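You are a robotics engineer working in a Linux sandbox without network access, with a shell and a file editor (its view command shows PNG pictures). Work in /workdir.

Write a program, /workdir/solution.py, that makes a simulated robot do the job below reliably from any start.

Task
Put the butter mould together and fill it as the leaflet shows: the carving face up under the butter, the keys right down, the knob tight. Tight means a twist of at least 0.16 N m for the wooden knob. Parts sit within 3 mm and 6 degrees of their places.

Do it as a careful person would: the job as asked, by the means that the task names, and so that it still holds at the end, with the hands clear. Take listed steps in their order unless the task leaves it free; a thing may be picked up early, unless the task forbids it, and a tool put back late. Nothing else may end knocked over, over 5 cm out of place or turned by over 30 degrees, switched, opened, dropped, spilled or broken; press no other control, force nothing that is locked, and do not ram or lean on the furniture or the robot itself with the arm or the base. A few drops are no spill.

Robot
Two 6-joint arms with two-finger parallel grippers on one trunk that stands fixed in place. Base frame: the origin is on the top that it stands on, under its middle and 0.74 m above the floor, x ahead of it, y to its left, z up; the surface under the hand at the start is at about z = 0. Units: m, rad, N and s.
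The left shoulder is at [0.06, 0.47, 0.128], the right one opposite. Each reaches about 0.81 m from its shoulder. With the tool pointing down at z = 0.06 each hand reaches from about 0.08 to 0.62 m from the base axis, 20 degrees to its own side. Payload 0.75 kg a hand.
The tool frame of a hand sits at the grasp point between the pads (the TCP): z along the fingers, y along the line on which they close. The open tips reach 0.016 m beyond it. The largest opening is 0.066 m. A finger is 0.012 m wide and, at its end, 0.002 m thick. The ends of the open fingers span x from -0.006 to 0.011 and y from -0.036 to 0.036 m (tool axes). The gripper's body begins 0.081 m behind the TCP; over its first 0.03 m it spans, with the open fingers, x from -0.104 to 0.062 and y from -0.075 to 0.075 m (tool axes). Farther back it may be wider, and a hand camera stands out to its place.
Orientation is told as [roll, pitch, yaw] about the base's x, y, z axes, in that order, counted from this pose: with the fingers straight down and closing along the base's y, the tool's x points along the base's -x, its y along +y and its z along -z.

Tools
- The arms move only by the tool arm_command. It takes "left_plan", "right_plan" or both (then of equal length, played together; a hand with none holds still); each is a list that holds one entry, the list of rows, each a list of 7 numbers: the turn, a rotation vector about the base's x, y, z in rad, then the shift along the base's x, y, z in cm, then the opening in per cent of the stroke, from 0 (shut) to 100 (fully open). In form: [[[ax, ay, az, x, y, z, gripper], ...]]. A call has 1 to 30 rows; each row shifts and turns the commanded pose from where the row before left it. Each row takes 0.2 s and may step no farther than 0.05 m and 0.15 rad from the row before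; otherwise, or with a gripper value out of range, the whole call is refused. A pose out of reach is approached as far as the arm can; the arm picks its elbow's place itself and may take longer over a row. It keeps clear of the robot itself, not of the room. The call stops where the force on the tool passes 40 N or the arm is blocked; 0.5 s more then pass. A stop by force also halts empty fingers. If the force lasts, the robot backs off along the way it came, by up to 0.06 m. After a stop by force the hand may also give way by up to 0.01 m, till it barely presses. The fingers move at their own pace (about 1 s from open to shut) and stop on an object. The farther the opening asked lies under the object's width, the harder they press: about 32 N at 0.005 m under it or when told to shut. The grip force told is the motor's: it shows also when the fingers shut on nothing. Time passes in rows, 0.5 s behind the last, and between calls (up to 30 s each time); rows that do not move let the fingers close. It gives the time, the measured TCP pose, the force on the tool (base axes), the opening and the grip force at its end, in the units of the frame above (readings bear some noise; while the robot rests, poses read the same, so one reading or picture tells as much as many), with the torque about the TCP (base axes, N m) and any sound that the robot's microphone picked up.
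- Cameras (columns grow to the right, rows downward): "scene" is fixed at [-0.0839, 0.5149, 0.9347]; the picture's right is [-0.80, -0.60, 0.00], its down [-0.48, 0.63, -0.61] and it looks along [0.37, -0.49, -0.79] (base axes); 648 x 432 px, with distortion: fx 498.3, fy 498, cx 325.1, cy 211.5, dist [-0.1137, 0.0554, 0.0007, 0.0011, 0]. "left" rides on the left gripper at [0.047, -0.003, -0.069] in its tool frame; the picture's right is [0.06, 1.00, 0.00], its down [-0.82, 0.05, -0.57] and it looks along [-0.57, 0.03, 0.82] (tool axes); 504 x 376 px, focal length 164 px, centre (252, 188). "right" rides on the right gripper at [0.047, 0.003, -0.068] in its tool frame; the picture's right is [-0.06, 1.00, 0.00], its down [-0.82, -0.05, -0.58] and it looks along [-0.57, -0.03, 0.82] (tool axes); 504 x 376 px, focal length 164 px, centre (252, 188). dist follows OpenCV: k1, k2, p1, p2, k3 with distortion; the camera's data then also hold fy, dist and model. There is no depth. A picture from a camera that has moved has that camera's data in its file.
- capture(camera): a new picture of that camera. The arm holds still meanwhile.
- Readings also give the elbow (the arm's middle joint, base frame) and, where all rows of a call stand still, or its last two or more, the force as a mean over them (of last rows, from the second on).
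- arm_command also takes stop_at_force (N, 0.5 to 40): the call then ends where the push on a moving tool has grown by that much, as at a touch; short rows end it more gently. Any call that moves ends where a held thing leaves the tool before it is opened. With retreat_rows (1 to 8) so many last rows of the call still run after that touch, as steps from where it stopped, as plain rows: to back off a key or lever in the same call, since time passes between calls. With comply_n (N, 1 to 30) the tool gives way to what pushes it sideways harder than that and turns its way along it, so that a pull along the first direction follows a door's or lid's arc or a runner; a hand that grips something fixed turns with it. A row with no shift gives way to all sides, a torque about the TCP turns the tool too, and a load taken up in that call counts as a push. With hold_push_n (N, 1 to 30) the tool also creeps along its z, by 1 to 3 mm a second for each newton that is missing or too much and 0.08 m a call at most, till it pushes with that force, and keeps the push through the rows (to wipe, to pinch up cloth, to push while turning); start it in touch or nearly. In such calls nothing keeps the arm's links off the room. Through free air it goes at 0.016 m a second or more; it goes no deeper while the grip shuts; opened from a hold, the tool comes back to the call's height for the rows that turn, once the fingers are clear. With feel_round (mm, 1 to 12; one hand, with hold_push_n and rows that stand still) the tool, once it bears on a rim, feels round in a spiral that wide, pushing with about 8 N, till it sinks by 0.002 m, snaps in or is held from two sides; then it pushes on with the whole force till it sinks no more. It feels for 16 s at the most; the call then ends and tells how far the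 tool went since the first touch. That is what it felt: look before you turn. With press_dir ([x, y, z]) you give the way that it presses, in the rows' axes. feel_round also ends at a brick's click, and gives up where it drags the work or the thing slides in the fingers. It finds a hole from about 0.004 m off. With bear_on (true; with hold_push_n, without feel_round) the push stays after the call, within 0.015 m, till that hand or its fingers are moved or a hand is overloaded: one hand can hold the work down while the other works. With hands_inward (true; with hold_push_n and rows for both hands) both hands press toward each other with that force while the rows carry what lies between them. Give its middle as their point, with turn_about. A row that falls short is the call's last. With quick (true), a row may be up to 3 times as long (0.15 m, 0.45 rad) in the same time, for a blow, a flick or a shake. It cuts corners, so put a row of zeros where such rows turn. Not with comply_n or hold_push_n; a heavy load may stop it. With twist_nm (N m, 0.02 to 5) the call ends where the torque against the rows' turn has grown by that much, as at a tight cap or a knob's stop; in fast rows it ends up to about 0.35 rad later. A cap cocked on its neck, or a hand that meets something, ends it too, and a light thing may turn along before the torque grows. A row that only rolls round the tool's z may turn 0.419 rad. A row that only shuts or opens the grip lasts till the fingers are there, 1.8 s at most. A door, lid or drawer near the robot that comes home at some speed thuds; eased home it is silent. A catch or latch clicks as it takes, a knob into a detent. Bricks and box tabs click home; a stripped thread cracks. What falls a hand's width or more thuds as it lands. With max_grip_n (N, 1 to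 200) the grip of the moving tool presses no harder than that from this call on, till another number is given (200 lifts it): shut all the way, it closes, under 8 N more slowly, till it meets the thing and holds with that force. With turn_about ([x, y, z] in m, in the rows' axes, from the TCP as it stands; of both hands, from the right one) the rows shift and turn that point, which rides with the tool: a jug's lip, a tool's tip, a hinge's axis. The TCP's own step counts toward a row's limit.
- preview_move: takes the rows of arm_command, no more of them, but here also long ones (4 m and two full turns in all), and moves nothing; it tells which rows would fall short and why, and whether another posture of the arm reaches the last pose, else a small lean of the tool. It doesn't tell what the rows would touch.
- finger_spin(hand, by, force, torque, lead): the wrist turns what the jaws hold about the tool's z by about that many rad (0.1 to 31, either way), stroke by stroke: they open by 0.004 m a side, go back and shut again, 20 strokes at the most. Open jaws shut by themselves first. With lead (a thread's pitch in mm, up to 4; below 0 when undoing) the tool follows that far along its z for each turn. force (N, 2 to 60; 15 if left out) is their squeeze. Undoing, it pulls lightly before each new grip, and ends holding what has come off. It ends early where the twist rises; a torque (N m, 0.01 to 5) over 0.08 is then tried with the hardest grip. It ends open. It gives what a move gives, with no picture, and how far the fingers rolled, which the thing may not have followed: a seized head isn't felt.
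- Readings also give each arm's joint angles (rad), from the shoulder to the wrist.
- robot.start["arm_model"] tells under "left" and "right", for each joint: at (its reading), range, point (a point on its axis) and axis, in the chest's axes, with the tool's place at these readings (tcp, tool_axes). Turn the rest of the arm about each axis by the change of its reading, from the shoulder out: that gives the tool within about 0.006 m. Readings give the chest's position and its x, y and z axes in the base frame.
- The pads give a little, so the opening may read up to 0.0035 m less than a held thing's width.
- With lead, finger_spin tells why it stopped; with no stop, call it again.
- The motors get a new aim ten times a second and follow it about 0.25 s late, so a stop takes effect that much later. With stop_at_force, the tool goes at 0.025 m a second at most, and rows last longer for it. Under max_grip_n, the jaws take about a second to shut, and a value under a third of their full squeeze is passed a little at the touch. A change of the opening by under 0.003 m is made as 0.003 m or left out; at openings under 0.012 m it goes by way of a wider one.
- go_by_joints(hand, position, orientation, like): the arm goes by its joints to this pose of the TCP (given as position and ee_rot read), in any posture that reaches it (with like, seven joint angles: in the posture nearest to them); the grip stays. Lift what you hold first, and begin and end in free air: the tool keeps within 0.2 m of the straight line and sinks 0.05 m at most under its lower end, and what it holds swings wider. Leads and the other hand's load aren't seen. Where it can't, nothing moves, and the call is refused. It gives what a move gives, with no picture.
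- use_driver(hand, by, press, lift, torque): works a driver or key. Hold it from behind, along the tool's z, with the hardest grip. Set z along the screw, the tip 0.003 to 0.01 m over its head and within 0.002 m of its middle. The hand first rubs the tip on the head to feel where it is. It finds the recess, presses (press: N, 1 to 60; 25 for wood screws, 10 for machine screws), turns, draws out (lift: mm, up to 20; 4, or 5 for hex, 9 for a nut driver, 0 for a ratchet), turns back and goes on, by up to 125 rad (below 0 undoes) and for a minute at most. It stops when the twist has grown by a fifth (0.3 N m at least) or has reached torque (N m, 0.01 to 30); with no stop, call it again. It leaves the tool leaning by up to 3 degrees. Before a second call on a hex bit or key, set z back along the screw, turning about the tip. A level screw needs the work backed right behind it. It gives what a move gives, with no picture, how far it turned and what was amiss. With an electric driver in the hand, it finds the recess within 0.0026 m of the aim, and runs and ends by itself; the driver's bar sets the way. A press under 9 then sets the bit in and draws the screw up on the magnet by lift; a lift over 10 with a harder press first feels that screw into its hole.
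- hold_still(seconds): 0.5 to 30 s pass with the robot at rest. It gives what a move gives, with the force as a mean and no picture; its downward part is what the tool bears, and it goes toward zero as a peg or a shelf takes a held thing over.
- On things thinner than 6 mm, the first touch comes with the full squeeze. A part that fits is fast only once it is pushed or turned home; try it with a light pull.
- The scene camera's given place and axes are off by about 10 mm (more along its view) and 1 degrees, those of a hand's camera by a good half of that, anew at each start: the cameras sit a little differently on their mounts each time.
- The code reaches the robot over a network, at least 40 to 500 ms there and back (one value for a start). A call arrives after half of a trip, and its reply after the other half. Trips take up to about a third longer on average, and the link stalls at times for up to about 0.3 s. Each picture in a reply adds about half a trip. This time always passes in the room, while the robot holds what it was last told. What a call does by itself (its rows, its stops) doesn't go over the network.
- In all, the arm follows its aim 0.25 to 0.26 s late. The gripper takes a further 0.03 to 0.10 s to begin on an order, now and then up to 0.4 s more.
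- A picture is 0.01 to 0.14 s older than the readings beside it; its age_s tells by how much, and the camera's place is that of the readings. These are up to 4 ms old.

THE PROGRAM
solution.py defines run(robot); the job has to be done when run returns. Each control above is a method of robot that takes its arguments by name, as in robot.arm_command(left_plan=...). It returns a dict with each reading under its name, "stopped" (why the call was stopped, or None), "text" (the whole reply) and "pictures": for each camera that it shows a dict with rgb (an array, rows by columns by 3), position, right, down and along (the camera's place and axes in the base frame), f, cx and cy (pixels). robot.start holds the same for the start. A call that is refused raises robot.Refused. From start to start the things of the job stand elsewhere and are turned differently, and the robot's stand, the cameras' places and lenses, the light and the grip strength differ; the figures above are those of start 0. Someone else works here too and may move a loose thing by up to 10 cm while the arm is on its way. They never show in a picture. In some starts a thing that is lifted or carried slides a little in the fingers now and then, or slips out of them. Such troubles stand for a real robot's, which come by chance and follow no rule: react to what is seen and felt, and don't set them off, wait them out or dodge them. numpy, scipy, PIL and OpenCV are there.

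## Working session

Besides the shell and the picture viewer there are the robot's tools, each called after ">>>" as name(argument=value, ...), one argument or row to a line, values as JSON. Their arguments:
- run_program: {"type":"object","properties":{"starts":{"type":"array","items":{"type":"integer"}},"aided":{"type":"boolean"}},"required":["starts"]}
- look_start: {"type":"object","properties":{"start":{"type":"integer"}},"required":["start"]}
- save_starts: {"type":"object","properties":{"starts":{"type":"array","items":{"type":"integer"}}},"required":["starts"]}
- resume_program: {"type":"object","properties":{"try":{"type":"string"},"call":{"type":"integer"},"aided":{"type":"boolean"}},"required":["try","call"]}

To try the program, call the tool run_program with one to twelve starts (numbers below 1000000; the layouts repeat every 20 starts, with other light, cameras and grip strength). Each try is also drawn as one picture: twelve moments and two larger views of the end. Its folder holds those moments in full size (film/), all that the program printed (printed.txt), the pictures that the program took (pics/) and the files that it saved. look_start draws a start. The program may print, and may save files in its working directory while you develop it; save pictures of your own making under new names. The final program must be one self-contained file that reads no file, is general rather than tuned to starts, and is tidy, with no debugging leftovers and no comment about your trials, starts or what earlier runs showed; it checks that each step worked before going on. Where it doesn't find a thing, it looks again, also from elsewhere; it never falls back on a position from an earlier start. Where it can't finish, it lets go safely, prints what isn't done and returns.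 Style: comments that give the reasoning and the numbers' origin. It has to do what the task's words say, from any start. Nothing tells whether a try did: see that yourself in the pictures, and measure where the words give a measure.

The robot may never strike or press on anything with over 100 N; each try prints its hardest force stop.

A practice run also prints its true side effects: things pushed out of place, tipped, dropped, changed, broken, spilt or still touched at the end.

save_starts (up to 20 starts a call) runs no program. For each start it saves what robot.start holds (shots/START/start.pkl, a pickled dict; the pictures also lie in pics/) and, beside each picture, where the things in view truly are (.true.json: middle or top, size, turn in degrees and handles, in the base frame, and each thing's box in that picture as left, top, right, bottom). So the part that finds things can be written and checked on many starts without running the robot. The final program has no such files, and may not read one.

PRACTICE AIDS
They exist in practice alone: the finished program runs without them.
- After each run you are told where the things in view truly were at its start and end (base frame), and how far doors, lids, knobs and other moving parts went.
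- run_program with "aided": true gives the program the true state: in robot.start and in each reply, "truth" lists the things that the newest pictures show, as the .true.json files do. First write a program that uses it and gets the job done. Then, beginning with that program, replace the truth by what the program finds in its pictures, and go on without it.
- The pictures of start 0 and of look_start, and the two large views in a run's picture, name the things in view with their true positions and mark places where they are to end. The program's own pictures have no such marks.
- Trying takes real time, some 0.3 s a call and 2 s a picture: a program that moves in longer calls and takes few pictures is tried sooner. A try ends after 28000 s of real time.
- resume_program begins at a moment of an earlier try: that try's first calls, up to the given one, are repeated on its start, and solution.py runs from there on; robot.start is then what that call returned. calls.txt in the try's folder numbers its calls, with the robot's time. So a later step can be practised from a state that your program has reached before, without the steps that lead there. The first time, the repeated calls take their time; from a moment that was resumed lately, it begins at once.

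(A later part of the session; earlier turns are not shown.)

```bash
cd /workdir; cat dev/lib.py; cat dev/kf.py; cat dev/sb2.py; cat dev/x_dev.py; cat dev/build.py
```

```text
import pickle,sys,os
for _f in ('g_geom','g_shape','g_models','g_vision','g_hand','g_bench','g_job'):
  if os.path.exists(f'/workdir/dev/{_f}.py'):
    exec(compile(open(f'/workdir/dev/{_f}.py').read(),_f,'exec'))
from PIL import Image,ImageDraw
np.set_printoptions(linewidth=200,suppress=True,precision=2)
def truth_bodies(things):
    out=[]
    M={'mould plinth':PLINTH,'end board':END_BOARD,'side board':SIDE_BOARD,'walnut key':KEY,'carved block':BLOCK,'butter block':BUTTER,'presser plate':PRESSER,'wooden knob':KNOB,'mould board':MOULD_TRAY,'butter board':BUTTER_TRAY}
    for t in things:
        if t['name'] in M:
            c=t['centre'];out.append(Body(M[t['name']],pose([c[0],c[1],t['foot_top_z'][0]],yaw=(t['yaw']+90)*DEG),t['name']))
    return out
def start_truth(s):
    import json
    return json.load(open(f'/workdir/shots/{s%20}/pics/000_scene.true.json'))['things']
def overlay(view,bodies,scale=2,crop=None,gamma=0.8,sp=2.5,blind=False):
    a=(255*(view.rgb/255.)**gamma).astype(np.uint8)
    if blind: a=np.where(view.blind[...,None],a//2+np.array([60,0,0],np.uint8),a)
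    x0,y0,x1,y1=crop or (0,0,*view.size)
    im=Image.fromarray(a).crop((x0,y0,x1,y1)).resize((int((x1-x0)*scale),int((y1-y0)*scale)),Image.BICUBIC);d=ImageDraw.Draw(im)
    for b in bodies:
        e=Edges(view,b,[o for o in bodies if o is not b],sp)
        for (u,v) in (e.uv+0.5-[x0,y0])*scale: d.rectangle([u-0.5,v-0.5,u+0.5,v+0.5],fill=(0,255,255))
    return np.array(im)
def grid(ims,out='/workdir/pics/a.png',cols=2,labels=None):
    H=max(i.shape[0] for i in ims);W=max(i.shape[1] for i in ims)
    im=Image.new('RGB',(W*cols,H*((len(ims)+cols-1)//cols)))
    for i,a in enumerate(ims):
        p=Image.fromarray(a)
        if labels is not None: ImageDraw.Draw(p).text((4,4),str(labels[i]),fill=(255,255,0))
        im.paste(p,((i%cols)*W,(i//cols)*H))
    im.save(out)
def dark_mask(v):
    g=cv2.GaussianBlur(v.rgb,(0,0),1.5).astype(int)
    m=((g.max(2)<75)&(g[...,0]-g[...,2]<12))|(g.max(2)<35)
    m=cv2.morphologyEx(m.astype(np.uint8),cv2.MORPH_OPEN,np.ones((7,7)))
    n,l=cv2.connectedComponents(m);keep=set(l[:,0])|set(l[:,-1])|set(l[-1]);keep.discard(0)
    return cv2.dilate(np.isin(l,list(keep)).astype(np.uint8),np.ones((7,7)))>0
def load_cams(runs=('007_start1','007_start15','007_start18')):
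    out=[]
    for r in runs:
        P=pickle.load(open(f'/workdir/runs/{r}/cams.pkl','rb'));B=truth_bodies(start_truth(P['s']));V=[]
        for e in P['views']:
            v=View(e['pic']);v.T=e['T'];v.blind=dark_mask(v);v.hand=e['hand'];v.sharp=not(P['s']==18 and e['hand']=='left');V.append(v)
        out.append((B,V))
    return out
def ortho(items,o,a,b,ra,rb,px=6,top=6,lift=1.5,tick=10):
    """items: (view, body, all bodies); plane o+u*a+v*b in the body's frame (mm); seen from the side of a x b"""
    o,a,b=(np.array(t,float) for t in(o,a,b));n=np.cross(a,b)
    U,W=np.meshgrid(np.arange(ra[0],ra[1],1/px)+.5/px,np.arange(rb[1],rb[0],-1/px)-.5/px)
    L=(o+U[...,None]*a+W[...,None]*b)*MM;c=[]
    for v,body,B in items:
        cen=apply(body.T,L.mean((0,1)));d=v.T[:3,3]-cen;cs=unit(d)@body.T[:3,:3]@n
        uv,dep=v.project(apply(body.T,L[::20,::20].reshape(-1,3)))
        if cs>0.25 and v.sharp and v.shows(uv,dep).mean()>0.6: c.append((cs**0.8/norm(d),v,body,B))
    c.sort(key=lambda t:-t[0]);acc=0;wt=1e-9
    for s,v,body,B in c[:top]:
        P=apply(body.T,L);uv,dep=v.project(P);im=cv2.remap(v.rgb.astype(np.float32),uv.astype(np.float32),None,cv2.INTER_CUBIC)
        w=v.shows(uv,dep).astype(np.float32);Ps=apply(body.T,L[::4,::4]+n*lift*MM);hid=np.zeros(Ps.shape[:2],bool)
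        for ob in B:
            if ob.shape not in (MOULD_TRAY,BUTTER_TRAY) or body is ob: hid|=ob.hides(v.T[:3,3],Ps.reshape(-1,3)).reshape(hid.shape)
        w=w*(1.001-cv2.resize(hid.astype(np.float32),w.shape[::-1]))*s**4
        acc=acc+im*w[...,None];wt=wt+w
    im=np.clip(acc/wt[...,None],0,255);lo,hi=np.percentile(im,[0.5,99.5]);im=(255*np.clip((im-lo)/(hi-lo),0,1)**0.7).astype(np.uint8)
    p=Image.fromarray(im);d=ImageDraw.Draw(p)
    for u in range(int(np.ceil(ra[0]/tick))*tick,int(ra[1]),tick):
        d.text(((u-ra[0])*px+2,0),str(u),fill=(0,255,255))
        for w in range(int(np.ceil(rb[0]/tick))*tick,int(rb[1]),tick):
            x,y=(u-ra[0])*px,(rb[1]-w)*px;d.line([x-2,y,x+2,y],fill=(0,255,255));d.line([x,y-2,x,y+2],fill=(0,255,255));d.text((0,y-5),str(w),fill=(0,255,255))
    return np.array(p)
class Fake:
    def __init__(s,start): s.start=start
def fake(s): return Fake(pickle.load(open(f'/workdir/shots/{s%20}/start.pkl','rb')))
def survey_data(run):
    P=pickle.load(open(f'/workdir/runs/{run}/log.pkl','rb'));H={s:Hand(Fake(P['start']),s) for s in('left','right')};V={'left':[],'right':[]}
    for e in P['log']:
        T=e['told'];v=View(dict(rgb=e['rgb'],f=e['f'],cx=252,cy=188,position=T[:3,3],right=T[:3,0],down=T[:3,1],along=T[:3,2]));v.q=e['q'];v.width=0.066;v.hand=H[e['side']];V[e['side']].append(v);H[e['side']].lenses=[e['lens']]
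    return P,H,V
_src=open('/workdir/dev/x_dev.py').read()
exec(_src[_src.index('import pickle'):_src.index('def install')])
import glob
def rundir(run):
    run=str(run)
    return run if os.path.isdir(run) else (glob.glob(f'/workdir/runs/{run}')+glob.glob(f'/workdir/runs/{run}*'))[0]
def load_views(run):
    out=[]
    for e in loads(open(rundir(run)+'/views.pkl','rb').read()):
        T=e['told'];v=View(dict(rgb=e['rgb'],f=e['f'],cx=252,cy=188,position=T[:3,3],right=T[:3,0],down=T[:3,1],along=T[:3,2]))
        v.T=e['T'];v.q=e['q'];v.width=e['width'];v.e=e;v.blind=np.unpackbits(e['blind']).reshape(v.blind.shape)>0
        v.bodies=[Body(*b) for b in e['bodies']];v.score=1;out.append(v)
    return out
def load_job(run,i): return loads(pickle.load(open(rundir(run)+'/checks.pkl','rb'))[i][1])
def finger_blind(v):
    h=Hand.__new__(Hand);h.lens=v.e['mount'];h.errors=np.zeros(15);h.mask(v)
def plot(series,w=640,h=260,title='',xy=False):
    im=Image.new('RGB',(w,h),'white');d=ImageDraw.Draw(im);cols=['red','blue','green','orange','purple','black']
    S=[(np.asarray(s[0],float),np.asarray(s[1],float)) if xy else (np.arange(len(s)),np.asarray(s,float)) for s in series]
    x0,x1=min(s[0].min() for s in S),max(s[0].max() for s in S);y0,y1=min(s[1].min() for s in S),max(s[1].max() for s in S)
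    f=lambda x,y:(35+(x-x0)/(x1-x0+1e-9)*(w-45),h-15-(y-y0)/(y1-y0+1e-9)*(h-30))
    for y in np.linspace(y0,y1,5): d.line([f(x0,y),f(x1,y)],fill=(220,220,220));d.text((0,f(x0,y)[1]-5),f'{y:.1f}',fill='black')
    for x in np.linspace(x0,x1,5): d.text((f(x,y0)[0]-12,h-12),f'{x:.1f}',fill='black')
    for (x,y),c in zip(S,cols*5):
        P=[f(a,b) for a,b in zip(x,y)];d.line(P,fill=c)
        for p in P: d.rectangle([p[0]-1,p[1]-1,p[0]+1,p[1]+1],fill=c)
    d.text((50,0),title,fill='black');return np.array(im)
exec(open('/workdir/dev/lib.py').read())
import time,sys
j=load_job('049_start112',15);knob=next(b for b in j.bodies if b.shape is KNOB)
P=[(-181,95,-22),(-135,0,-22),(137,-275,-12),(109,16,-22),(-110,-20,-22),(55,0,0)]
for p in P[int(sys.argv[1])::2]:
  for lean,rest,tilts in ((180,pose(1.5*MM*Z)@leaning(78),range(-134,-121,2)),(67,pose(),STEEP)):
    out=[]
    for heading in ([0] if lean==180 else (0,90,180,270)):
      knob.T=j.plinth.T@place(*p)@leaning(lean,heading);t=time.time()
      c,turn,G,hand,b=j.choose(KNOB,j.ways_to_table(KNOB,rest),j.hands,tilts);tag=''
      if c==np.inf: c,turn,G,hand,b=j.choose(KNOB,j.ways_to_table(KNOB,leaning(lean)),j.hands,[-lean-20,-lean]);tag='*'
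      out.append(f"{tag}{c:.1f} {hand and hand.side[0]} {G is not None and round(np.arccos(-G[2,2])/DEG)} {time.time()-t:.0f}s")
    print(p,lean,out)
exec(open('/workdir/dev/lib.py').read())
import glob,re
for d in sorted(glob.glob('/workdir/runs/05[24]_*')+glob.glob('/workdir/runs/049_*')):
    r=d.split('/')[-1];E=loads(open(d+'/views.pkl','rb').read());log=open(d+'/log.txt').read()
    steps=re.findall(r'\[(\d+) \d+s\] ===== (\d+) (.*)',log);out=[]
    for (c0,i,l),(c1,_,_) in zip(steps,steps[1:]):
        if l!='side board': continue
        es=[e for e in E if int(c0)<e['call']<=int(c1) and e['load'] is not None and e['bodies'][e['load']][0] is SIDE_BOARD]
        if not es: continue
        e=es[-1];G=inv(e['hold']);pl=[T for s,T,n in e['bodies'] if s is PLINTH][0]
        side=np.sign((inv(pl)@e['bodies'][e['load']][1])[0,3]);T=pl@place(side*34,0,0)@G
        ends=[Body(s,pl@seat) for (s,_,n),seat in zip(e['bodies'],e['seats']) if s is END_BOARD and seat is not None]
        room=[min(clearance(a,b) for b in ends)/MM for a in [*Hand.fingers(T,0.012),Body(PALM,T)]]
        tips=apply(G,TIP)/MM;tilt=np.arctan2(G[1,2],-G[2,2])/DEG
        out.append(f"{int(c1)-int(c0):4d} s{side:+.0f} y{tips[1]:+.0f} z{tips[2]:.0f} t{tilt:+.0f} x{G[1,0]:+.0f} room {min(room[:2]):.0f}/{room[2]:.0f}")
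    print(r,' | '.join(out))
# ---- development shim: logs, checkpoints
import pickle, io, os, time, traceback, json
CFG = json.load(open('/workdir/dev/cfg.json')) if os.path.exists('/workdir/dev/cfg.json') else {}
np.set_printoptions(linewidth=200, suppress=True, precision=2)
LOG = dict(views=[], lines=[], calls=0, truth=None, t=0, label='')
def note(*a):
    LOG['lines'].append(f"[{LOG['calls']} {LOG['t']:.0f}s] " + ' '.join(str(x) for x in a))
class Proxy:
    def __init__(s, robot): s.r = robot; s.start = robot.start; s.Refused = robot.Refused
    def __getattr__(s, name):
        def call(**k):
            try: r = getattr(s.r, name)(**k)
            except s.r.Refused as e: note('REFUSED', name, e); raise
            if LOG['calls'] > CFG.get('calls', 1100): raise Stop
            LOG['calls'] += 1; LOG['t'] = r.get('t', LOG['t']); LOG['reply'] = r
            if r.get('truth') is not None and name == 'capture': _moved(r['truth']); LOG['truth'] = r['truth']
            if r.get('stopped'): note('STOPPED', name, r['stopped'])
            if r.get('sound') or 'ound' in r.get('text', '').replace('round', ''): note('SOUND', r.get('sound'), [l for l in r['text'].split('\n') if 'ound' in l])
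            if name not in ('arm_command', 'capture', 'go_by_joints'): note(name, k, r['text'][:700].replace('\n', ' | '))
            return r
        return call
SEEN = []
def _moved(truth):
    new = [t for t in truth if not any(t['name'] == o['name'] and norm(np.array(t['centre']) - o['centre']) < 0.0025 and abs(wrap(t['yaw'] - o['yaw'], 360)) < 3 and abs(t['tilt'] - o['tilt']) < 3 for o in SEEN)]
    if new and LOG['label'] != 'survey' and SEEN: note('   true', *[f"{t['name'].split()[-2]} {t['centre']} {t['yaw']} {t['tilt']};" for t in new])
    SEEN.extend(new)
def _names(): return {id(v): k for k, v in globals().items() if isinstance(v, (Shape, type)) and k[0] != '_' and (isinstance(v, Shape) or v.__module__ == __name__)}
def dumps(o):
    N = _names(); f = io.BytesIO()
    class P(pickle.Pickler):
        def persistent_id(s, x): return 'ROBOT' if isinstance(x, Proxy) else N.get(id(x))
    P(f).dump(o); return f.getvalue()
def loads(b, robot=None):
    class U(pickle.Unpickler):
        def persistent_load(s, k): return robot if k == 'ROBOT' else globals()[k]
    return U(io.BytesIO(b)).load()
def rel(job, T):
    A = inv(job.plinth.T) @ T; R = A[:3, :3]
    if R[0, 0] < 0: R = R @ rot(Z * np.pi)
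    return f'{A[:3, 3] / MM - [0, 0, 22]} {rotvec(R) / DEG}'
def wrap_method(cls, name, after, before=None):
    f = getattr(cls, name)
    def g(s, *a, **k):
        if before: before(s, *a, **k)
        try: r = f(s, *a, **k)
        except Trouble:
            if name in ('watch', 'check_loose'): after(s, None, *a, **k)
            raise
        after(s, r, *a, **k); return r
    setattr(cls, name, g)
def keep(job, hand, view, tag=''):
    B = job.bodies
    e = dict(rgb=view.rgb, T=view.T, told=view.told, q=view.q, f=view.f, blind=np.packbits(view.blind), side=hand.side, width=view.width, call=LOG['calls'], label=LOG['label'] + tag,
        bodies=[(b.shape, b.T, b.name) for b in B], seats=[b.seat for b in B], load=B.index(hand.load) if hand.load else None, hold=hand.load.local if hand.load else None, mount=hand.mount, lens=hand.lens, truth=LOG['truth'])
    if LOG['views'] and LOG['views'][-1]['rgb'] is view.rgb: LOG['views'][-1] = e
    else: LOG['views'].append(e)
def _look(s, view, hand, *a):
    keep(s, hand, view); LOG['view'] = view
    o = f'look#{len(LOG["views"]) - 1} {view.score:.2f} left {hand.leftover * 1000}'
    if hand.load: o += f'\n      load {hand.load.score:.2f} at {rel(s, hand.load.T)} tips {apply(hand.grasp, TIP) / MM} {rotvec(hand.grasp[:3, :3] @ GRASPS[hand.load.shape].pose(np.sign(hand.load.local[0, 1]) * -1, 0)[:3, :3].T) / DEG}'
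    note(o)
def _watch(s, view, hand):
    keep(s, hand, LOG['view']); o = f'\n      mould {s.plinth.score:.2f} at {gap(s.plinth.T, LOG.setdefault("plinth", s.plinth.T))[[0, 1, 5]] / [MM, MM, DEG]}'
    if hand.load: o += f'\n      now {rel(s, hand.load.T)}'
    for b in s.seated():
        if b.shape in (END_BOARD, KNOB, PRESSER) or not hand.load: o += f'\n      {b.name[:2]} {gap(b.local, b.seat) / np.repeat([MM, DEG], 3)}'
    LOG['lines'][-1] += o
def _loose(s, r, hand, body, *a):
    keep(s, hand, LOG['view']); LOG['lines'].append(f'      {body.name} {body.score:.2f} at {rel(s, body.T)}')
class Stop(Exception): pass
def install():
    global best_fit
    wrap_method(Bench, 'look', _look); wrap_method(Bench, 'watch', _watch); wrap_method(Bench, 'check_loose', _loose)
    wrap_method(Bench, 'glance', lambda s, v, hand, *a: keep(s, hand, v, ' glance'))
    wrap_method(Bench, 'locate', lambda s, r, b, v, *a: note('locate', b.name, r, f'{b.score:.2f} at', rel(s, b.T), len(v)))
    wrap_method(Bench, 'map_table', lambda s, r, v: note('mapped', np.array([b.score for b in s.bodies]), np.array([[w.score for w in v[h]] for h in s.hands]).ravel(), 'leaflet', rel(s, s.leaflet.T)))
    wrap_method(Worker, 'plan', lambda s, r, hand, body, *a, **k: note('plan', hand.side, body.name, f'{r[0]:.2f}', r[1], None if r[2] is None else f'z {r[2][:3, 2]} x {r[2][:3, 0]}'))
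    bf = best_fit
    def best_fit(item, doubt, views, bodies, reach, hiding=(), guesses=(), judge=support):
        if getattr(judge, '__name__', '') == 'judge' and len(guesses) < 8: return bf(item, doubt, views, bodies, reach, hiding, guesses, judge)
        T = item.T; b = judge(views, bodies, hiding) if judge is not support else 0
        r = bf(item, doubt, views, bodies, reach, hiding, guesses, judge)
        if isinstance(item, Body) and guesses: note('wide', NAMES.get(item.shape, item.name), f'{float(b):.2f} to {r[0]:.2f} at', gap(item.T, T) / np.repeat([MM, DEG], 3))
        return r
    def _thread(s, r):
        note('thread', r, (s.held - s.stud)[:3, 3] / MM, [(t['name'].split()[0], t['centre']) for t in LOG['truth'] or [] if t['name'] in ('wooden knob', 'presser plate')])
    wrap_method(Job, 'takes_thread', _thread)
    def _bt(s, r, *a):
        N = {t['name']: t['centre'] for t in LOG['truth'] or []}
        if s.seated(BUTTER) and not s.seated(PRESSER): note('butter est', r[:2] / MM, 'is', (np.array(N.get('butter block', np.nan)) - N.get('mould plinth', np.nan)) / MM)
    wrap_method(Job, 'butter_offset', _bt)
    wrap_method(Bench, 'search_mould', lambda s, r: note('mould found', s.plinth.T[:3, 3] / MM, yaw_of(s.plinth.T) / DEG))
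    wrap_method(Job, 'poise', lambda s, r, T: note('poised', (s.hand.T - T)[:3, 3] / MM))
    wrap_method(Hand, 'roll', lambda s, r, a: note(f'roll {a:.2f} shifted', (s.T - LOG['T'])[:3, 3] / MM, f'tw {s.twist:.2f} w {s.width / MM:.1f}'), lambda s, a: LOG.update(T=s.T))
    wrap_method(Bench, 'confirm', lambda s, r, v, b: note('confirmed', b.name, f'{b.score:.2f} at n', len(matches(v, [b], s.others(b)))))
    def _mv(s, r, *T, n='', **k):
        p = s.load.local[:3, 3] if s.load else TIP; T = [t for t in T if np.ndim(t) == 2]
        note(n, s.side[0], 'off', (apply(s.T, p) - apply(T[-1], p)) / MM, gap(s.T, T[-1])[3:] / DEG, f'q2 {s.q[2]:.2f}', f'tw {s.twist:.2f} w {s.width / MM:.1f}')
    for n in ('travel', 'move'): wrap_method(Hand, n, lambda s, r, *T, n=n, **k: _mv(s, r, *T, n=n))
    def _relax(s, r): note('relax', s.side[0], (s.T - LOG['T'])[:3, 3] / MM)
    wrap_method(Hand, 'relax', _relax, lambda s: LOG.update(T=s.T))
    def _bring(s, r, *T, **k): LOG['lines'][-1] = LOG['lines'][-1].split(' move ')[0] + f' bring miss {r} now {rel(s, s.hand.load.T)} trim {s.trim / MM}'
    wrap_method(Worker, 'bring', _bring)
    wrap_method(Worker, 'enter', lambda s, r, *a, **k: note('entered', s.trim / MM))
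    wrap_method(Hand, 'grip', lambda s, r, o, **k: note('grip', f'{o / MM:.0f} -> {s.width / MM:.1f}', LOG['reply'].get(s.side + '_grasp_force')))
    advance = Job.advance
    def _advance(job):
        i = LOG['i']; LOG['i'] += 1; LOG['job'] = job
        LOG['label'] = 'survey' if not job.mapped else 'mould' if job.astray else 'search' if job.lost else 'review' if not job.reviewed else NAMES[job.due()[0][0]] if job.due() else 'end'
        LOG['checks'][i] = (LOG['calls'], dumps(job)); LOG['steps'].append(f"{i}:{LOG['label'].split()[0]}@{LOG['calls']}")
        if i >= CFG.get('last', 999) or LOG['troubles'] > CFG.get('troubles', 6): raise Stop
        note('=====', i, LOG['label'])
        try: return advance(job)
        except Trouble as t:
            note('TROUBLE', t); LOG['troubles'] += 1; LOG['steps'].append('!'); raise
    Job.advance = _advance
_run = run
def run(robot):
    global Job
    install(); robot = Proxy(robot); LOG.update(i=0, checks={}, steps=[], troubles=0); cls = Job
    try:
        if CFG.get('resume'):
            old = pickle.load(open(f"/workdir/runs/{CFG['resume']}/checks.pkl", 'rb')); LOG['i'] = first = CFG['first']
            job = loads(old[first][1], robot); LOG['calls'] = old[first][0]; job.astray = False
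            for b in job.bodies + job.lost: b.source = getattr(b, 'source', getattr(job, 'sources', {}).get(b, b.T if b.shape in SLENDER else None))
            LOG['checks'] = {k: v for k, v in old.items() if k < first}
            cls.__new__ = lambda c, *a: job; cls.__init__ = lambda s, r: None
        if robot.start.get('truth'): _moved(robot.start['truth'])
        _run(robot)
    except Stop: pass
    except Exception:
        note(traceback.format_exc()); print(traceback.format_exc()[-600:])
    print(' '.join(LOG['steps']), f"t {LOG['t']:.0f} cpu {time.process_time():.0f}")
    open('log.txt', 'w').write('\n'.join(LOG['lines']) + '\n'); open('views.pkl', 'wb').write(dumps(LOG['views'])); pickle.dump(LOG['checks'], open('checks.pkl', 'wb'))
import sys,os,json
parts=['g_geom','g_shape','g_models','g_vision','g_hand','g_bench','g_job']
s=''.join(open(f'/workdir/dev/{p}.py').read() for p in parts if os.path.exists(f'/workdir/dev/{p}.py'))
cfg={}
for a in sys.argv[1:]:
    if '=' in a:
        k,v=a.split('=');cfg[k]=int(v) if v.lstrip('-').isdigit() else v
    else: s+='\n\n'+open(f'/workdir/dev/{a}.py').read()
s=s.replace("CFG = json.load(open('/workdir/dev/cfg.json')) if os.path.exists('/workdir/dev/cfg.json') else {}",f'CFG = {cfg!r}')
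open('/workdir/solution.py','w').write(s);compile(s,'solution.py','exec');print(s.count('\n'),'lines')
```

```bash
cd /workdir; ls runs | tail -30; cat runs/053_start124/printed.txt; cat runs/053_start129/printed.txt; cat runs/053_start130/printed.txt
```

```text
050_start112
051_start112
052_start105
052_start106
052_start116
052_start117
052_start118
052_start119
052_start120
052_start121
052_start122
052_start123
053_start124
053_start125
053_start126
053_start127
053_start128
053_start129
053_start130
053_start131
053_start132
053_start133
054_start124
054_start129
054_start130
054_start134
054_start135
054_start136
054_start137
054_start138
Trouble: the left arm was stopped in row 6 (left hand): the held thing left the tool; the commanded pose is now the measured one.
Trouble: the knob does not go in.
Trouble: the knob does not go in.
Trouble: the knob has slipped out.
Trouble: the knob does not go in.
Trouble: the knob has slipped out.
Trouble: the knob was not found.
Trouble: the knob was not found.
Trouble: the knob was not found.
Trouble: the knob was not found.
Trouble: the knob was not found.
Trouble: the knob was not found.
Trouble: the knob was not found.
Trouble: the knob was not found.
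Trouble: the knob was not found.
Trouble: the knob was not found.
Trouble: the knob was not found.
Trouble: the knob was not found.
Trouble: the knob was not found.
Trouble: the knob was not found.
Not done: knob.
Trouble: the left arm was stopped in row 4 (left hand): the held thing left the tool; the commanded pose is now the measured one.
Trouble: there is no way to take the end board.
Trouble: there is no way to take the end board.
Trouble: there is no way to take the end board.
Trouble: there is no way to take the end board.
Trouble: there is no way to take the end board.
Trouble: there is no way to take the end board.
Trouble: there is no way to take the end board.
Trouble: there is no way to take the end board.
Trouble: there is no way to take the end board.
Trouble: there is no way to take the end board.
Trouble: there is no way to take the end board.
Trouble: there is no way to take the end board.
Trouble: there is no way to take the end board.
Trouble: there is no way to take the end board.
Trouble: there is no way to take the end board.
Trouble: there is no way to take the end board.
Trouble: there is no way to take the end board.
Trouble: there is no way to take the end board.
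Trouble: there is no way to take the end board.
Not done: end board, carved block, side board, side board, key, key, key, key, butter, presser, knob.
Trouble: the left arm was stopped in row 8 (left hand): the held thing left the tool; the commanded pose is now the measured one.
Trouble: the end board is not where it was.
Trouble: there is no way to take the end board.
Trouble: there is no way to take the end board.
Trouble: there is no way to take the end board.
Trouble: there is no way to take the end board.
Trouble: there is no way to take the end board.
Trouble: there is no way to take the end board.
Trouble: there is no way to take the end board.
Trouble: there is no way to take the end board.
Trouble: there is no way to take the end board.
Trouble: there is no way to take the end board.
Trouble: there is no way to take the end board.
Trouble: there is no way to take the end board.
Trouble: there is no way to take the end board.
Trouble: there is no way to take the end board.
Trouble: there is no way to take the end board.
Trouble: there is no way to take the end board.
Trouble: there is no way to take the end board.
Trouble: there is no way to take the end board.
Not done: end board, carved block, side board, side board, key, key, key, key, butter, presser, knob.
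```

```bash
cd /workdir; python3 - <<'E'
import glob,re,os
for d in sorted(glob.glob('runs/0[345]*')):
    f=d+'/log.txt'
    if not os.path.exists(f): 
        p=open(d+'/printed.txt').read() if os.path.exists(d+'/printed.txt') else ''
        n=p.count('left the tool')+p.count('slipped')
        if n: print(d[5:],'(no log)',n)
        continue
    log=open(f).read();lab='';out=[]
    for l in log.split('\n'):
        m=re.match(r'\[(\d+) (\d+)s\] ===== (\d+) (.*)',l)
        if m: lab=m.group(3)+':'+m.group(4)
        if 'TROUBLE' in l and ('left the tool' in l or 'slipped' in l): out.append(lab+'@'+l.split(']')[0][1:])
    if out: print(d[5:],out)
E
ls runs | wc -l
```

```text
030_start7 ['16:butter@573 918s', '17:review@577 928s']
032_start12 ['14:presser@461 827s']
032_start2 ['15:butter@555 1006s']
032_start5 ['10:butter@446 762s']
032_start9 ['8:carved block@161 390s', '14:side board@285 634s']
033_start21 ['2:end board@86 196s']
033_start36 ['3:carved block@116 239s']
036_start26 ['12:butter@488 858s']
036_start27 ['10:butter@473 944s']
036_start30 ['18:review@640 1252s', '26:review@734 1453s']
037_start25 ['15:knob@625 1232s']
037_start32 ['20:knob@597 1028s']
037_start34 ['3:carved block@119 287s']
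038_start46 ['3:carved block@119 248s']
038_start52 (no log) 1
039_start49 ['@123 242s', '@451 704s']
041_start51 ['4:side board@144 320s']
041_start70 ['1:end board@52 151s']
044_start57 ['3:carved block@127 292s']
044_start88 ['2:end board@84 205s']
044_start93 ['10:butter@427 752s']
047_start81 ['8:end board@161 337s']
048_start100 (no log) 1
048_start109 (no log) 1
049_start112 ['33:knob@1038 2132s']
049_start115 ['2:end board@84 197s']
052_start105 ['12:knob@563 1024s']
053_start124 (no log) 3
053_start129 (no log) 1
053_start130 (no log) 1
054_start129 ['7:carved block@209 473s']
054_start135 ['10:butter@444 782s']
198
```

```bash
cd /workdir; cat dev/g_geom.py dev/g_shape.py | grep -v '^\s*$' | head -260
```

```text
"""Puts the butter mould together and fills it, in the leaflet's order.
End boards, carved block, side boards, keys, butter, presser, knob. The parts have under 1 mm of play,
and the arms' readings are off by several mm. So edge models of all things are fitted to the hands'
pictures, which tells where the things are, how the arms err, and how a part lies in the fingers.
Each step checks its outcome. After a trouble the hand backs off, looks for what is amiss, and goes on
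with the first step that is still due.
"""
import contextlib
import copy
import itertools
import cv2
import numpy as np
from scipy.linalg import block_diag
from scipy.spatial import ConvexHull
from scipy.spatial.transform import Rotation
MM = 1e-3
DEG = np.pi / 180
X, Y, Z = np.eye(3)
DOWN = np.diag([-1.0, 1.0, -1.0])  # the tool's axes when its roll, pitch and yaw read zero
# ---------------------------------------------------------------- poses (4 x 4 matrices)
def rot(vector):
    return cv2.Rodrigues(np.asarray(vector, float))[0]
def rotvec(R):
    return Rotation.from_matrix(R).as_rotvec()
def pose(p=(0, 0, 0), R=None, yaw=0.0):
    T = np.eye(4)
    T[:3, :3] = rot(Z * yaw) if R is None else R
    T[:3, 3] = p
    return T
def inv(T):
    return pose(-T[:3, :3].T @ T[:3, 3], T[:3, :3].T)
def apply(T, points):
    return np.asarray(points) @ T[:3, :3].T + T[:3, 3]
def nudged(T, step):
    """T shifted by step[:3] and turned about its own origin by step[3:], in the outer axes."""
    return pose(T[:3, 3] + step[:3], rot(step[3:]) @ T[:3, :3])
def shifted(T, d):
    return pose(T[:3, 3] + d, T[:3, :3])
def gap(A, B):
    """The step for which nudged(B, step) is A."""
    return np.r_[A[:3, 3] - B[:3, 3], rotvec(A[:3, :3] @ B[:3, :3].T)]
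def yaw_of(T):
    return np.arctan2(T[1, 0], T[0, 0])
def wrap(angle, period=2 * np.pi):
    return (angle + period / 2) % period - period / 2
def first(items):
    return items[0]
def unit(v):
    return v / np.linalg.norm(v, axis=-1, keepdims=True)
def norm(v):
    return float(np.linalg.norm(v))
def spread(shift, turn, axes=np.eye(3), pivot=np.zeros(3)):
    """A pose's covariance from standard deviations in mm and degrees: one number, or one for each axis.
    The turns are about a point that lies at pivot from the pose's origin.
    """
    modes = np.kron(np.eye(2), axes)
    modes[:3, 3:] = np.cross(pivot, axes.T).T
    return modes * np.r_[np.ones(3) * shift * MM, np.ones(3) * turn * DEG] ** 2 @ modes.T
class Chain:
    """One arm's kinematics, from the model that the robot gives."""
    USED = [0, 1, 3, 4, 5, 6]  # the third of the seven listed joints has no travel
    def __init__(self, start, side):
        model = start["arm_model"][side]
        chest = np.array([0, 0, start["chest position"][2]])
        self.at = np.array(model["at"])[self.USED]
        self.range = np.array(model["range"])[self.USED]
        self.point = np.array(model["point"])[self.USED] + chest
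        self.axis = unit(np.array(model["axis"])[self.USED])
        axes = Rotation.from_matrix(np.array(model["tool_axes"]).T).as_matrix()
        self.tool = pose(model["tcp"] + chest, axes)
    def forward(self, q):
        """The tool's pose and its Jacobian (rows: shift, then turn)."""
        T, axes, points = np.eye(4), [], []
        for a, c, angle in zip(self.axis, self.point, q - self.at):
            axes.append(T[:3, :3] @ a)
            points.append(apply(T, c))
            R = rot(a * angle)
            T = T @ pose(c - R @ c, R)
        T = T @ self.tool
        return T, np.c_[np.cross(axes, T[:3, 3] - points), axes].T
    def inverse(self, T, q):
        """The joint angles near q that put the tool at T, or None."""
        for _ in range(25):
            now, J = self.forward(q)
            miss = gap(T, now)
            if norm(miss[:3]) < 1e-5 and norm(miss[3:]) < 1e-4:
                return q
            step = np.linalg.solve(J.T @ J + 1e-5 * np.eye(6), J.T @ miss)
            q = q + step * min(1.0, 0.35 / np.abs(step).max())
        return None
# ---------------------------------------------------------------- shapes
def box(x, y, z):
    """The corners of a box, in mm; a single number stands for that much to either side."""
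    spans = [(-s, s) if np.isscalar(s) else s for s in (x, y, z)]
    return np.array([[a, b, c] for a in spans[0] for b in spans[1] for c in spans[2]], float)
def slab(outline, half):
    """An outline of (x, z) points, drawn out along y."""
    return np.array([[x, y, z] for x, z in outline for y in (-half, half)], float)
def turned(profile, sides=24):
    """A turned piece from (radius, z) points."""
    angles = np.arange(sides) * 2 * np.pi / sides
    return np.array([[r * np.cos(a), r * np.sin(a), z] for r, z in profile for a in angles])
def rounded(x, y, radius, levels):
    """A plate with round corners; levels are (inset, z) pairs."""
    angles = np.linspace(0, np.pi / 2, 5)
    return np.array([[sx * (x - radius + (radius - inset) * np.cos(a)),
                      sy * (y - radius + (radius - inset) * np.sin(a)), z]
                     for inset, z in levels for sx in (-1, 1) for sy in (-1, 1) for a in angles])
def rectangle(x, y, z):
    c = box(x, y, (z, z))[[0, 2, 6, 4]]
    return [(c[i], c[(i + 1) % 4]) for i in range(4)]
def oval(x, y, z, long, wide, angle):
    """The sides of a level ellipse with these half axes; the long one is turned from x by angle (degrees)."""
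    t = np.arange(17) * np.pi / 8
    c = apply(pose((x, y, z), yaw=angle * DEG), np.c_[long * np.cos(t), wide * np.sin(t), 0 * t])
    return list(zip(c, c[1:]))
class Solid:
    """A convex piece: the points x with normal . x + offset <= 0 for all its faces."""
    def __init__(self, corners):
        self.hull = ConvexHull(corners)
        planes = np.unique(self.hull.equations.round(7), axis=0)
        self.normal, self.offset = planes[:, :3], planes[:, 3]
        self.centre = corners.mean(0)
        self.radius = np.linalg.norm(corners - self.centre, axis=1).max()
    def depth(self, points):
        """How far inside the points lie (below zero: at least that far outside)."""
        return -(points @ self.normal.T + self.offset).max(1)
    def edges(self):
        h = self.hull
        for i, neighbours in enumerate(h.neighbors):
            for k, j in enumerate(neighbours):
                if j > i and h.equations[i, :3] @ h.equations[j, :3] < 0.99999:
                    a, b = h.points[np.delete(h.simplices[i], k)]
                    yield a, b, h.equations[i, :3], h.equations[j, :3]
    def hides(self, eye, points):
        """Which lines of sight pass through the piece, shrunk a little so that it spares its own edges."""
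        ray = points - eye
        along = np.clip(ray @ (self.centre - eye) / (ray * ray).sum(1), 0, 1)
        near = np.linalg.norm(eye + along[:, None] * ray - self.centre, axis=1) < self.radius
        if near.any():
            slope = ray[near] @ self.normal.T + 1e-12
            cut = -(self.normal @ eye + self.offset + 0.1 * MM) / slope
            enter = np.where(slope < 0, cut, 0).max(1)
            leave = np.where(slope > 0, cut, 1).min(1)
            near[near] = np.maximum(enter, 0) < np.minimum(leave, 1)
        return near
class Shape:
    """A rigid thing made of convex pieces (mm), with a point on each mm of its edges.
    marks are edges that lie in a level face, at height 0 in the underside: a slot's rim, a carving, a paper.
    """
    def __init__(self, *pieces, marks=()):
        self.solids = [Solid(p * MM) for p in pieces]
        self.corners = np.vstack(pieces) * MM
        self.centre = (self.corners.min(0) + self.corners.max(0)) / 2
        self.radius = np.linalg.norm(self.corners - self.centre, axis=1).max()
        runs = [self._run(a * MM, b * MM, *[Z if a[2] else -Z] * 2, 1.0) for a, b in marks]
        for solid in self.solids:
            others = [s for s in self.solids if s is not solid]
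            for a, b, n1, n2 in solid.edges():
                # Where faces meet at under 40 degrees, the edge shows only as an outline.
                run = self._run(a, b, n1, n2, float(n1 @ n2 < np.cos(40 * DEG)))
                # An edge is gone where another piece lies against one of its faces.
                free = np.ones(len(run), bool)
                for face, other_face in ((n1, n2), (n2, n1)):
                    probe = run[:, :3] + 0.05 * MM * (face - unit(other_face - face * (n1 @ n2)))
                    for other in others:
                        free &= other.depth(probe) < 0
                runs.append(run[free])
        table = np.vstack(runs)
        self.points, self.steps, self.n1, self.n2 = (table[:, i:i + 3] for i in (0, 3, 6, 9))
        self.crease = table[:, 12] > 0
        self.probes = np.vstack([self.points[::3], [s.centre for s in self.solids]])  # for collision tests
    @staticmethod
    def _run(a, b, n1, n2, crease):
        count = max(1, round(norm(b - a) / MM))
        points = a + np.outer((np.arange(count) + 0.5) / count, b - a)
        return np.c_[points, np.tile(np.r_[(b - a) / count, n1, n2, crease], (count, 1))]
    def depth(self, points):
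        return np.max([s.depth(points) for s in self.solids], axis=0)
    def hides(self, eye, points):
        hidden = np.zeros(len(points), bool)
        for solid in self.solids:
            hidden |= solid.hides(eye, points)
        return hidden
class Placed:
    """Something with a pose T in the base frame. If it rides on a carrier, it moves with that."""
    carrier = None
    @property
    def T(self):
        return self.carrier.T @ self.local if self.carrier else self.local
    @T.setter
    def T(self, T):
        self.local = inv(self.carrier.T) @ T if self.carrier else T
    def ride(self, carrier):
        self.carrier, self.T = carrier, self.T
class Body(Placed):
    def __init__(self, shape, T, name=""):
        self.shape, self.T, self.name = shape, T, name
        self.seat = None  # its place in the plinth's frame, once it has been put there
        self.source = None  # where it stood before it was first taken
        self.score = 0.0  # its support in the newest picture
        self.grounded = False  # whether a hand keeps it pressed onto the plinth
        self.fresh = False  # whether a hand has lifted it since it was last seen
        self.failures = 0  # how many steps have failed while a hand held it
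    @property
    def corners(self):
        return apply(self.T, self.shape.corners)
    def hides(self, eye, points):
        back = inv(self.T)
        return self.shape.hides(apply(back, eye), apply(back, points))
    def depth(self, points):
        return self.shape.depth(apply(inv(self.T), points))
def clearance(a, b):
    """About how far apart two bodies are; below zero, how deep they run into each other."""
    apart = norm(apply(a.T, a.shape.centre) - apply(b.T, b.shape.centre)) - a.shape.radius - b.shape.radius
    if apart > 0.03:
        return apart
    return -max(p.depth(apply(q.T, q.shape.probes)).max() for p, q in ((a, b), (b, a)))
```

```bash
cd /workdir; grep -n -B14 -A22 "left the tool" runs/041_start51/log.txt | cut -c1-220 | head -70; echo ------; grep -n -B8 -A12 "TROUBLE.*\(left the tool\|slipped\)" runs/032_start9/log.txt | cut -c1-200 | tail -30
```

```text
241-      en [-0.32  0.49 -0.02 -0.36 -0.01  0.01]
242-      ca [ 0.91  0.29  0.18 -0.94 -0.76 -0.06]
243-[136 302s] confirmed carved block 0.81 at n 765
244-[136 302s] ===== 4 side board
245-[136 302s] plan left side board 4.39 0.0 z [ 0.   -0.71 -0.71] x [-0.   -0.71  0.71]
246-[136 302s] plan left side board 4.39 0.0 z [ 0.   -0.71 -0.71] x [-0.   -0.71  0.71]
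247-[138 311s] travel l off [-0.07  0.19 -1.8 ] [0.35 0.   0.21] q2 2.20 tw -0.01 w 30.0
248-[139 311s] look#50 0.81 left [ 0.52  0.24  0.38  0.85 -2.8  -0.08]
249-      side board 0.81 at [ 11.37 365.3  -11.5 ] [-0.1   0.03  0.13]
250-[140 314s] move l off [-0.5   0.66 -2.47] [ 0.44 -0.02 -0.08] q2 2.27 tw -0.01 w 30.0
251-[141 314s] look#51 0.78 left [ 0.42  0.1  -0.21 -0.57 -2.64  0.63]
252-      side board 0.74 at [ 11.39 364.96 -12.07] [-0.24  0.01  0.11]
253-[142 316s] move l off [ 0.24  1.36 -0.9 ] [ 0.52 -0.07  0.12] q2 2.30 tw 0.00 w 30.0
254-[143 318s] grip 0 -> 11.3 32.9
255:[144 320s] STOPPED arm_command stopped in row 8 (left hand): the held thing left the tool; the commanded pose is now the measured one
256:[144 320s] TROUBLE the left arm was stopped in row 8 (left hand): the held thing left the tool; the commanded pose is now the measured one
257-[146 323s] grip 10 -> 10.0 0.1
258-[147 325s] move l off [2.28 0.87 1.79] [ 0.11 -0.44 -0.06] q2 2.19 tw -0.00 w 10.0
259-[148 326s] ===== 5 search
260-[149 331s] travel l off [ 0.99  0.13 -0.89] [-0.03 -0.23  0.21] q2 2.00 tw -0.05 w 65.9
261-[150 331s] look#52 0.74 left [ 0.08 -0.44  0.01 -0.65  0.59  1.73]
262-[151 337s] travel l off [-0.45 -0.38 -0.89] [0.04 0.02 0.32] q2 2.01 tw 0.01 w 65.9
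263-[152 337s] look#53 0.73 left [-0.02 -0.56  0.35  0.86 -0.59  0.09]
264-[154 348s] travel l off [ 1.24 -1.16  0.87] [-0.07 -0.34 -0.01] q2 2.00 tw -0.04 w 65.9
265-[155 348s] look#54 0.78 left [-0.13 -0.1   0.42  0.51  0.85  1.75]
266-[155 348s] locate side board True 0.84 at [ 12.07 364.07 -11.94] [ 0.17 -0.65  0.31] 3
267-[155 348s] ===== 6 review
268-[156 354s] travel l off [-1.97 -0.86 -2.26] [ 0.12 -0.02  0.15] q2 1.19 tw 0.03 w 65.9
269-[157 354s] look#55 0.77 left [ 0.39  0.14 -0.35  0.95 -1.47 -0.26]
270-      mould 0.79 at [ 0.25 -0.02  0.03]
271-      en [-0.15  0.58 -0.02  0.26  0.15 -0.27]
272-      en [-0.04  0.51 -0.03 -0.15 -0.02 -0.13]
273-      ca [ 1.11  0.11  0.16 -0.65 -0.8   0.02]
274-[157 354s] ===== 7 side board
275-[157 354s] plan left side board 4.26 0.0 z [ 0.   -0.64 -0.77] x [-0.   -0.77  0.64]
276-[157 354s] plan left side board 4.37 0.0 z [ 0.   -0.71 -0.71] x [-0.   -0.71  0.71]
277-[159 362s] travel l off [ 0.94  1.81 -1.04] [ 0.49 -0.16  0.21] q2 2.46 tw -0.04 w 30.0
278-[160 362s] look#56 0.78 left [-0.05  0.23 -0.01 -0.57 -2.95 -1.33]
------
294-[167 407s] travel r off [ 1.08  0.9  -2.52] [ 0.1   0.05 -0.03] q2 1.19 tw 0.01 w 65.9
295-[168 407s]    true carved [0.336, -0.085, 0.028] -89.0 0;
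296-[168 407s] look#57 0.73 left [-0.19  0.    0.03 -1.19 -3.31 -0.18]
297-[169 413s] travel r off [-1.36  1.35 -1.35] [0.21 0.13 0.19] q2 1.19 tw 0.03 w 65.9
298-[170 413s] look#58 0.70 left [ 0.18  0.09  0.58  0.98 -1.88 -0.38]
299-[172 424s] travel r off [1.59 2.09 1.38] [ 0.09 -0.49 -0.25] q2 1.17 tw -0.02 w 65.9
300-[173 424s] look#59 0.69 left [-0.01  0.17 -0.14 -3.   -2.32  0.75]
301-[173 424s] locate carved block True 0.86 at [0.67 0.61 1.08] [ 0.72 -0.87  0.87] 3
--
552-      mould 0.78 at [ 0.54 -1.47 -0.17]
553-      now [44.23  0.49  0.02] [-0.22 -0.26 -0.71]
554-      en [-0.12  0.9   0.04 -0.2  -0.39 -0.3 ]
555-      en [-0.12  0.65  0.07 -1.06 -0.51  0.23]
556-[282 630s] relax l [-1.41  0.34 -0.15]
557-[283 632s] grip 20 -> 19.5 0.2
558-[284 634s] grip 0 -> 11.5 8.4
559-[285 634s] STOPPED arm_command stopped in row 1 (left hand): the held thing left the tool; the commanded pose is now the measured one
560:[285 634s] TROUBLE the left arm was stopped in row 1 (left hand): the held thing left the tool; the commanded pose is now the measured one
561-[287 637s] grip 10 -> 10.1 0.1
562-[288 639s] move l off [ 0.02 -1.99 17.32] [-1.24 -0.72  0.01] q2 1.17 tw -0.01 w 10.1
563-[289 640s] ===== 15 search
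564-[290 646s] travel l off [-0.22 -0.43  0.83] [ 0.06 -0.28  0.06] q2 2.12 tw 0.01 w 10.1
565-[291 652s] travel r off [-1.81 -0.39 -1.  ] [-0.29  0.28 -0.06] q2 1.00 tw 0.01 w 65.9
566-[292 652s]    true side [0.379, -0.086, 0.053] -92.0 0;
567-[292 652s] look#94 0.73 left [ 0.43  0.29  0.08 -2.95 -0.39 -1.1 ]
568-[293 658s] travel r off [ 0.23  1.75 -1.89] [ 0.27 -0.32 -0.11] q2 1.01 tw 0.06 w 65.9
569-[294 658s] look#95 0.73 left [ 0.2   0.43  0.17  0.39  0.85 -0.71]
570-[296 669s] travel r off [-1.17  0.83 -0.68] [ 0.08 -0.08 -0.17] q2 1.01 tw -0.04 w 65.9
571-[297 669s] look#96 0.76 left [ 0.13 -0.02  0.31 -2.07 -0.11  1.3 ]
572-[297 669s] locate side board True 0.88 at [43.84  0.33  0.34] [-0.12  0.01 -1.73] 3
```

```bash
cd /workdir; ls runs/053_start130 runs/053_start130/film; cat dev/pp.py; sed -n 45,135p runs/053_start130/calls.txt | cut -c1-170
```

```text
runs/053_start130:
calls.txt
film
film.png
pics
printed.txt
solution.py

runs/053_start130/film:
00_0s.png
01_31s.png
02_65s.png
03_96s.png
04_157s.png
05_204s.png
06_275s.png
07_347s.png
08_441s.png
09_556s.png
10_741s.png
11_914s.png
import sys,glob
from PIL import Image,ImageDraw
run=sys.argv[1];a,b=map(int,sys.argv[2].split(':'));cols=int(sys.argv[3]) if len(sys.argv)>3 else 4
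sc=float(sys.argv[4]) if len(sys.argv)>4 else 0.9
fs=[f for f in sorted(glob.glob(f'/workdir/runs/{run}/pics/*.png'),key=lambda f:int(f.split('/')[-1].split('_')[0])) if a<=int(f.split('/')[-1].split('_')[0])<=b]
W,H=int(504*sc),int(330*sc)
im=Image.new('RGB',(W*cols,H*((len(fs)+cols-1)//cols)))
for i,f in enumerate(fs):
    p=Image.open(f).convert('RGB').crop((0,0,504,330)).resize((W,H),Image.BICUBIC).point(lambda v:255*(v/255)**0.8);ImageDraw.Draw(p).text((4,4),f.split('/')[-1],fill=(255,255,0))
    im.paste(p,((i%cols)*W,(i//cols)*H))
im.save('/workdir/pics/a.png');print(len(fs))
45 129.1 s go_by_joints
46 133.9 s arm_command
47 133.9 s capture
48 136.2 s arm_command
49 136.3 s capture
50 138.8 s arm_command
51 140.9 s arm_command
52 143.1 s arm_command
53 143.1 s capture
54 148.1 s arm_command
55 148.2 s capture
56 151.6 s arm_command
57 151.6 s capture
58 153.8 s arm_command
59 153.9 s capture
60 155.5 s arm_command
61 156.7 s arm_command
62 157.9 s arm_command
63 159.2 s arm_command
64 160.6 s arm_command
65 162.0 s arm_command
66 163.2 s arm_command
67 163.2 s capture
68 165.1 s arm_command
69 166.5 s arm_command
70 166.6 s capture
71 168.6 s arm_command
72 170.0 s arm_command
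73 172.0 s arm_command
74 172.1 s capture
75 177.9 s arm_command
76 178.0 s capture
77 179.1 s go_by_joints
78 184.7 s arm_command
79 184.8 s capture
80 186.9 s arm_command
81 187.3 s capture
82 189.4 s arm_command
83 191.2 s arm_command
84 193.8 s arm_command
85 194.8 s arm_command
86 195.9 s arm_command
87 197.9 s arm_command
88 198.7 s go_by_joints
89 204.0 s arm_command
90 204.0 s capture
91 209.4 s arm_command
92 209.4 s capture
93 216.2 s arm_command
94 219.4 s arm_command
95 219.5 s capture
96 226.1 s arm_command
97 226.1 s capture
98 229.6 s go_by_joints
99 236.2 s arm_command
100 237.2 s arm_command
101 237.3 s capture
102 238.4 s arm_command
103 240.4 s arm_command
104 241.2 s go_by_joints
105 247.8 s arm_command
106 249.0 s arm_command
107 249.1 s capture
108 254.5 s arm_command
109 254.5 s capture
110 261.3 s arm_command
111 264.5 s arm_command
112 264.6 s capture
113 271.8 s arm_command
114 271.9 s capture
115 274.3 s arm_command
116 275.1 s go_by_joints
117 278.7 s arm_command
118 278.8 s capture
119 284.1 s arm_command
120 284.2 s capture
121 291.0 s arm_command
122 294.0 s arm_command
123 294.1 s capture
124 303.0 s arm_command
125 309.4 s arm_command
126 309.5 s capture
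127 312.3 s arm_command
128 313.1 s go_by_joints
129 316.7 s arm_command
130 316.7 s capture
131 322.1 s arm_command
132 322.1 s capture
133 328.9 s arm_command
134 331.7 s arm_command
135 331.8 s capture
```

```bash
cd /workdir; python3 dev/pp.py 053_start130 79:114 4 0.8
```

```text
8
```

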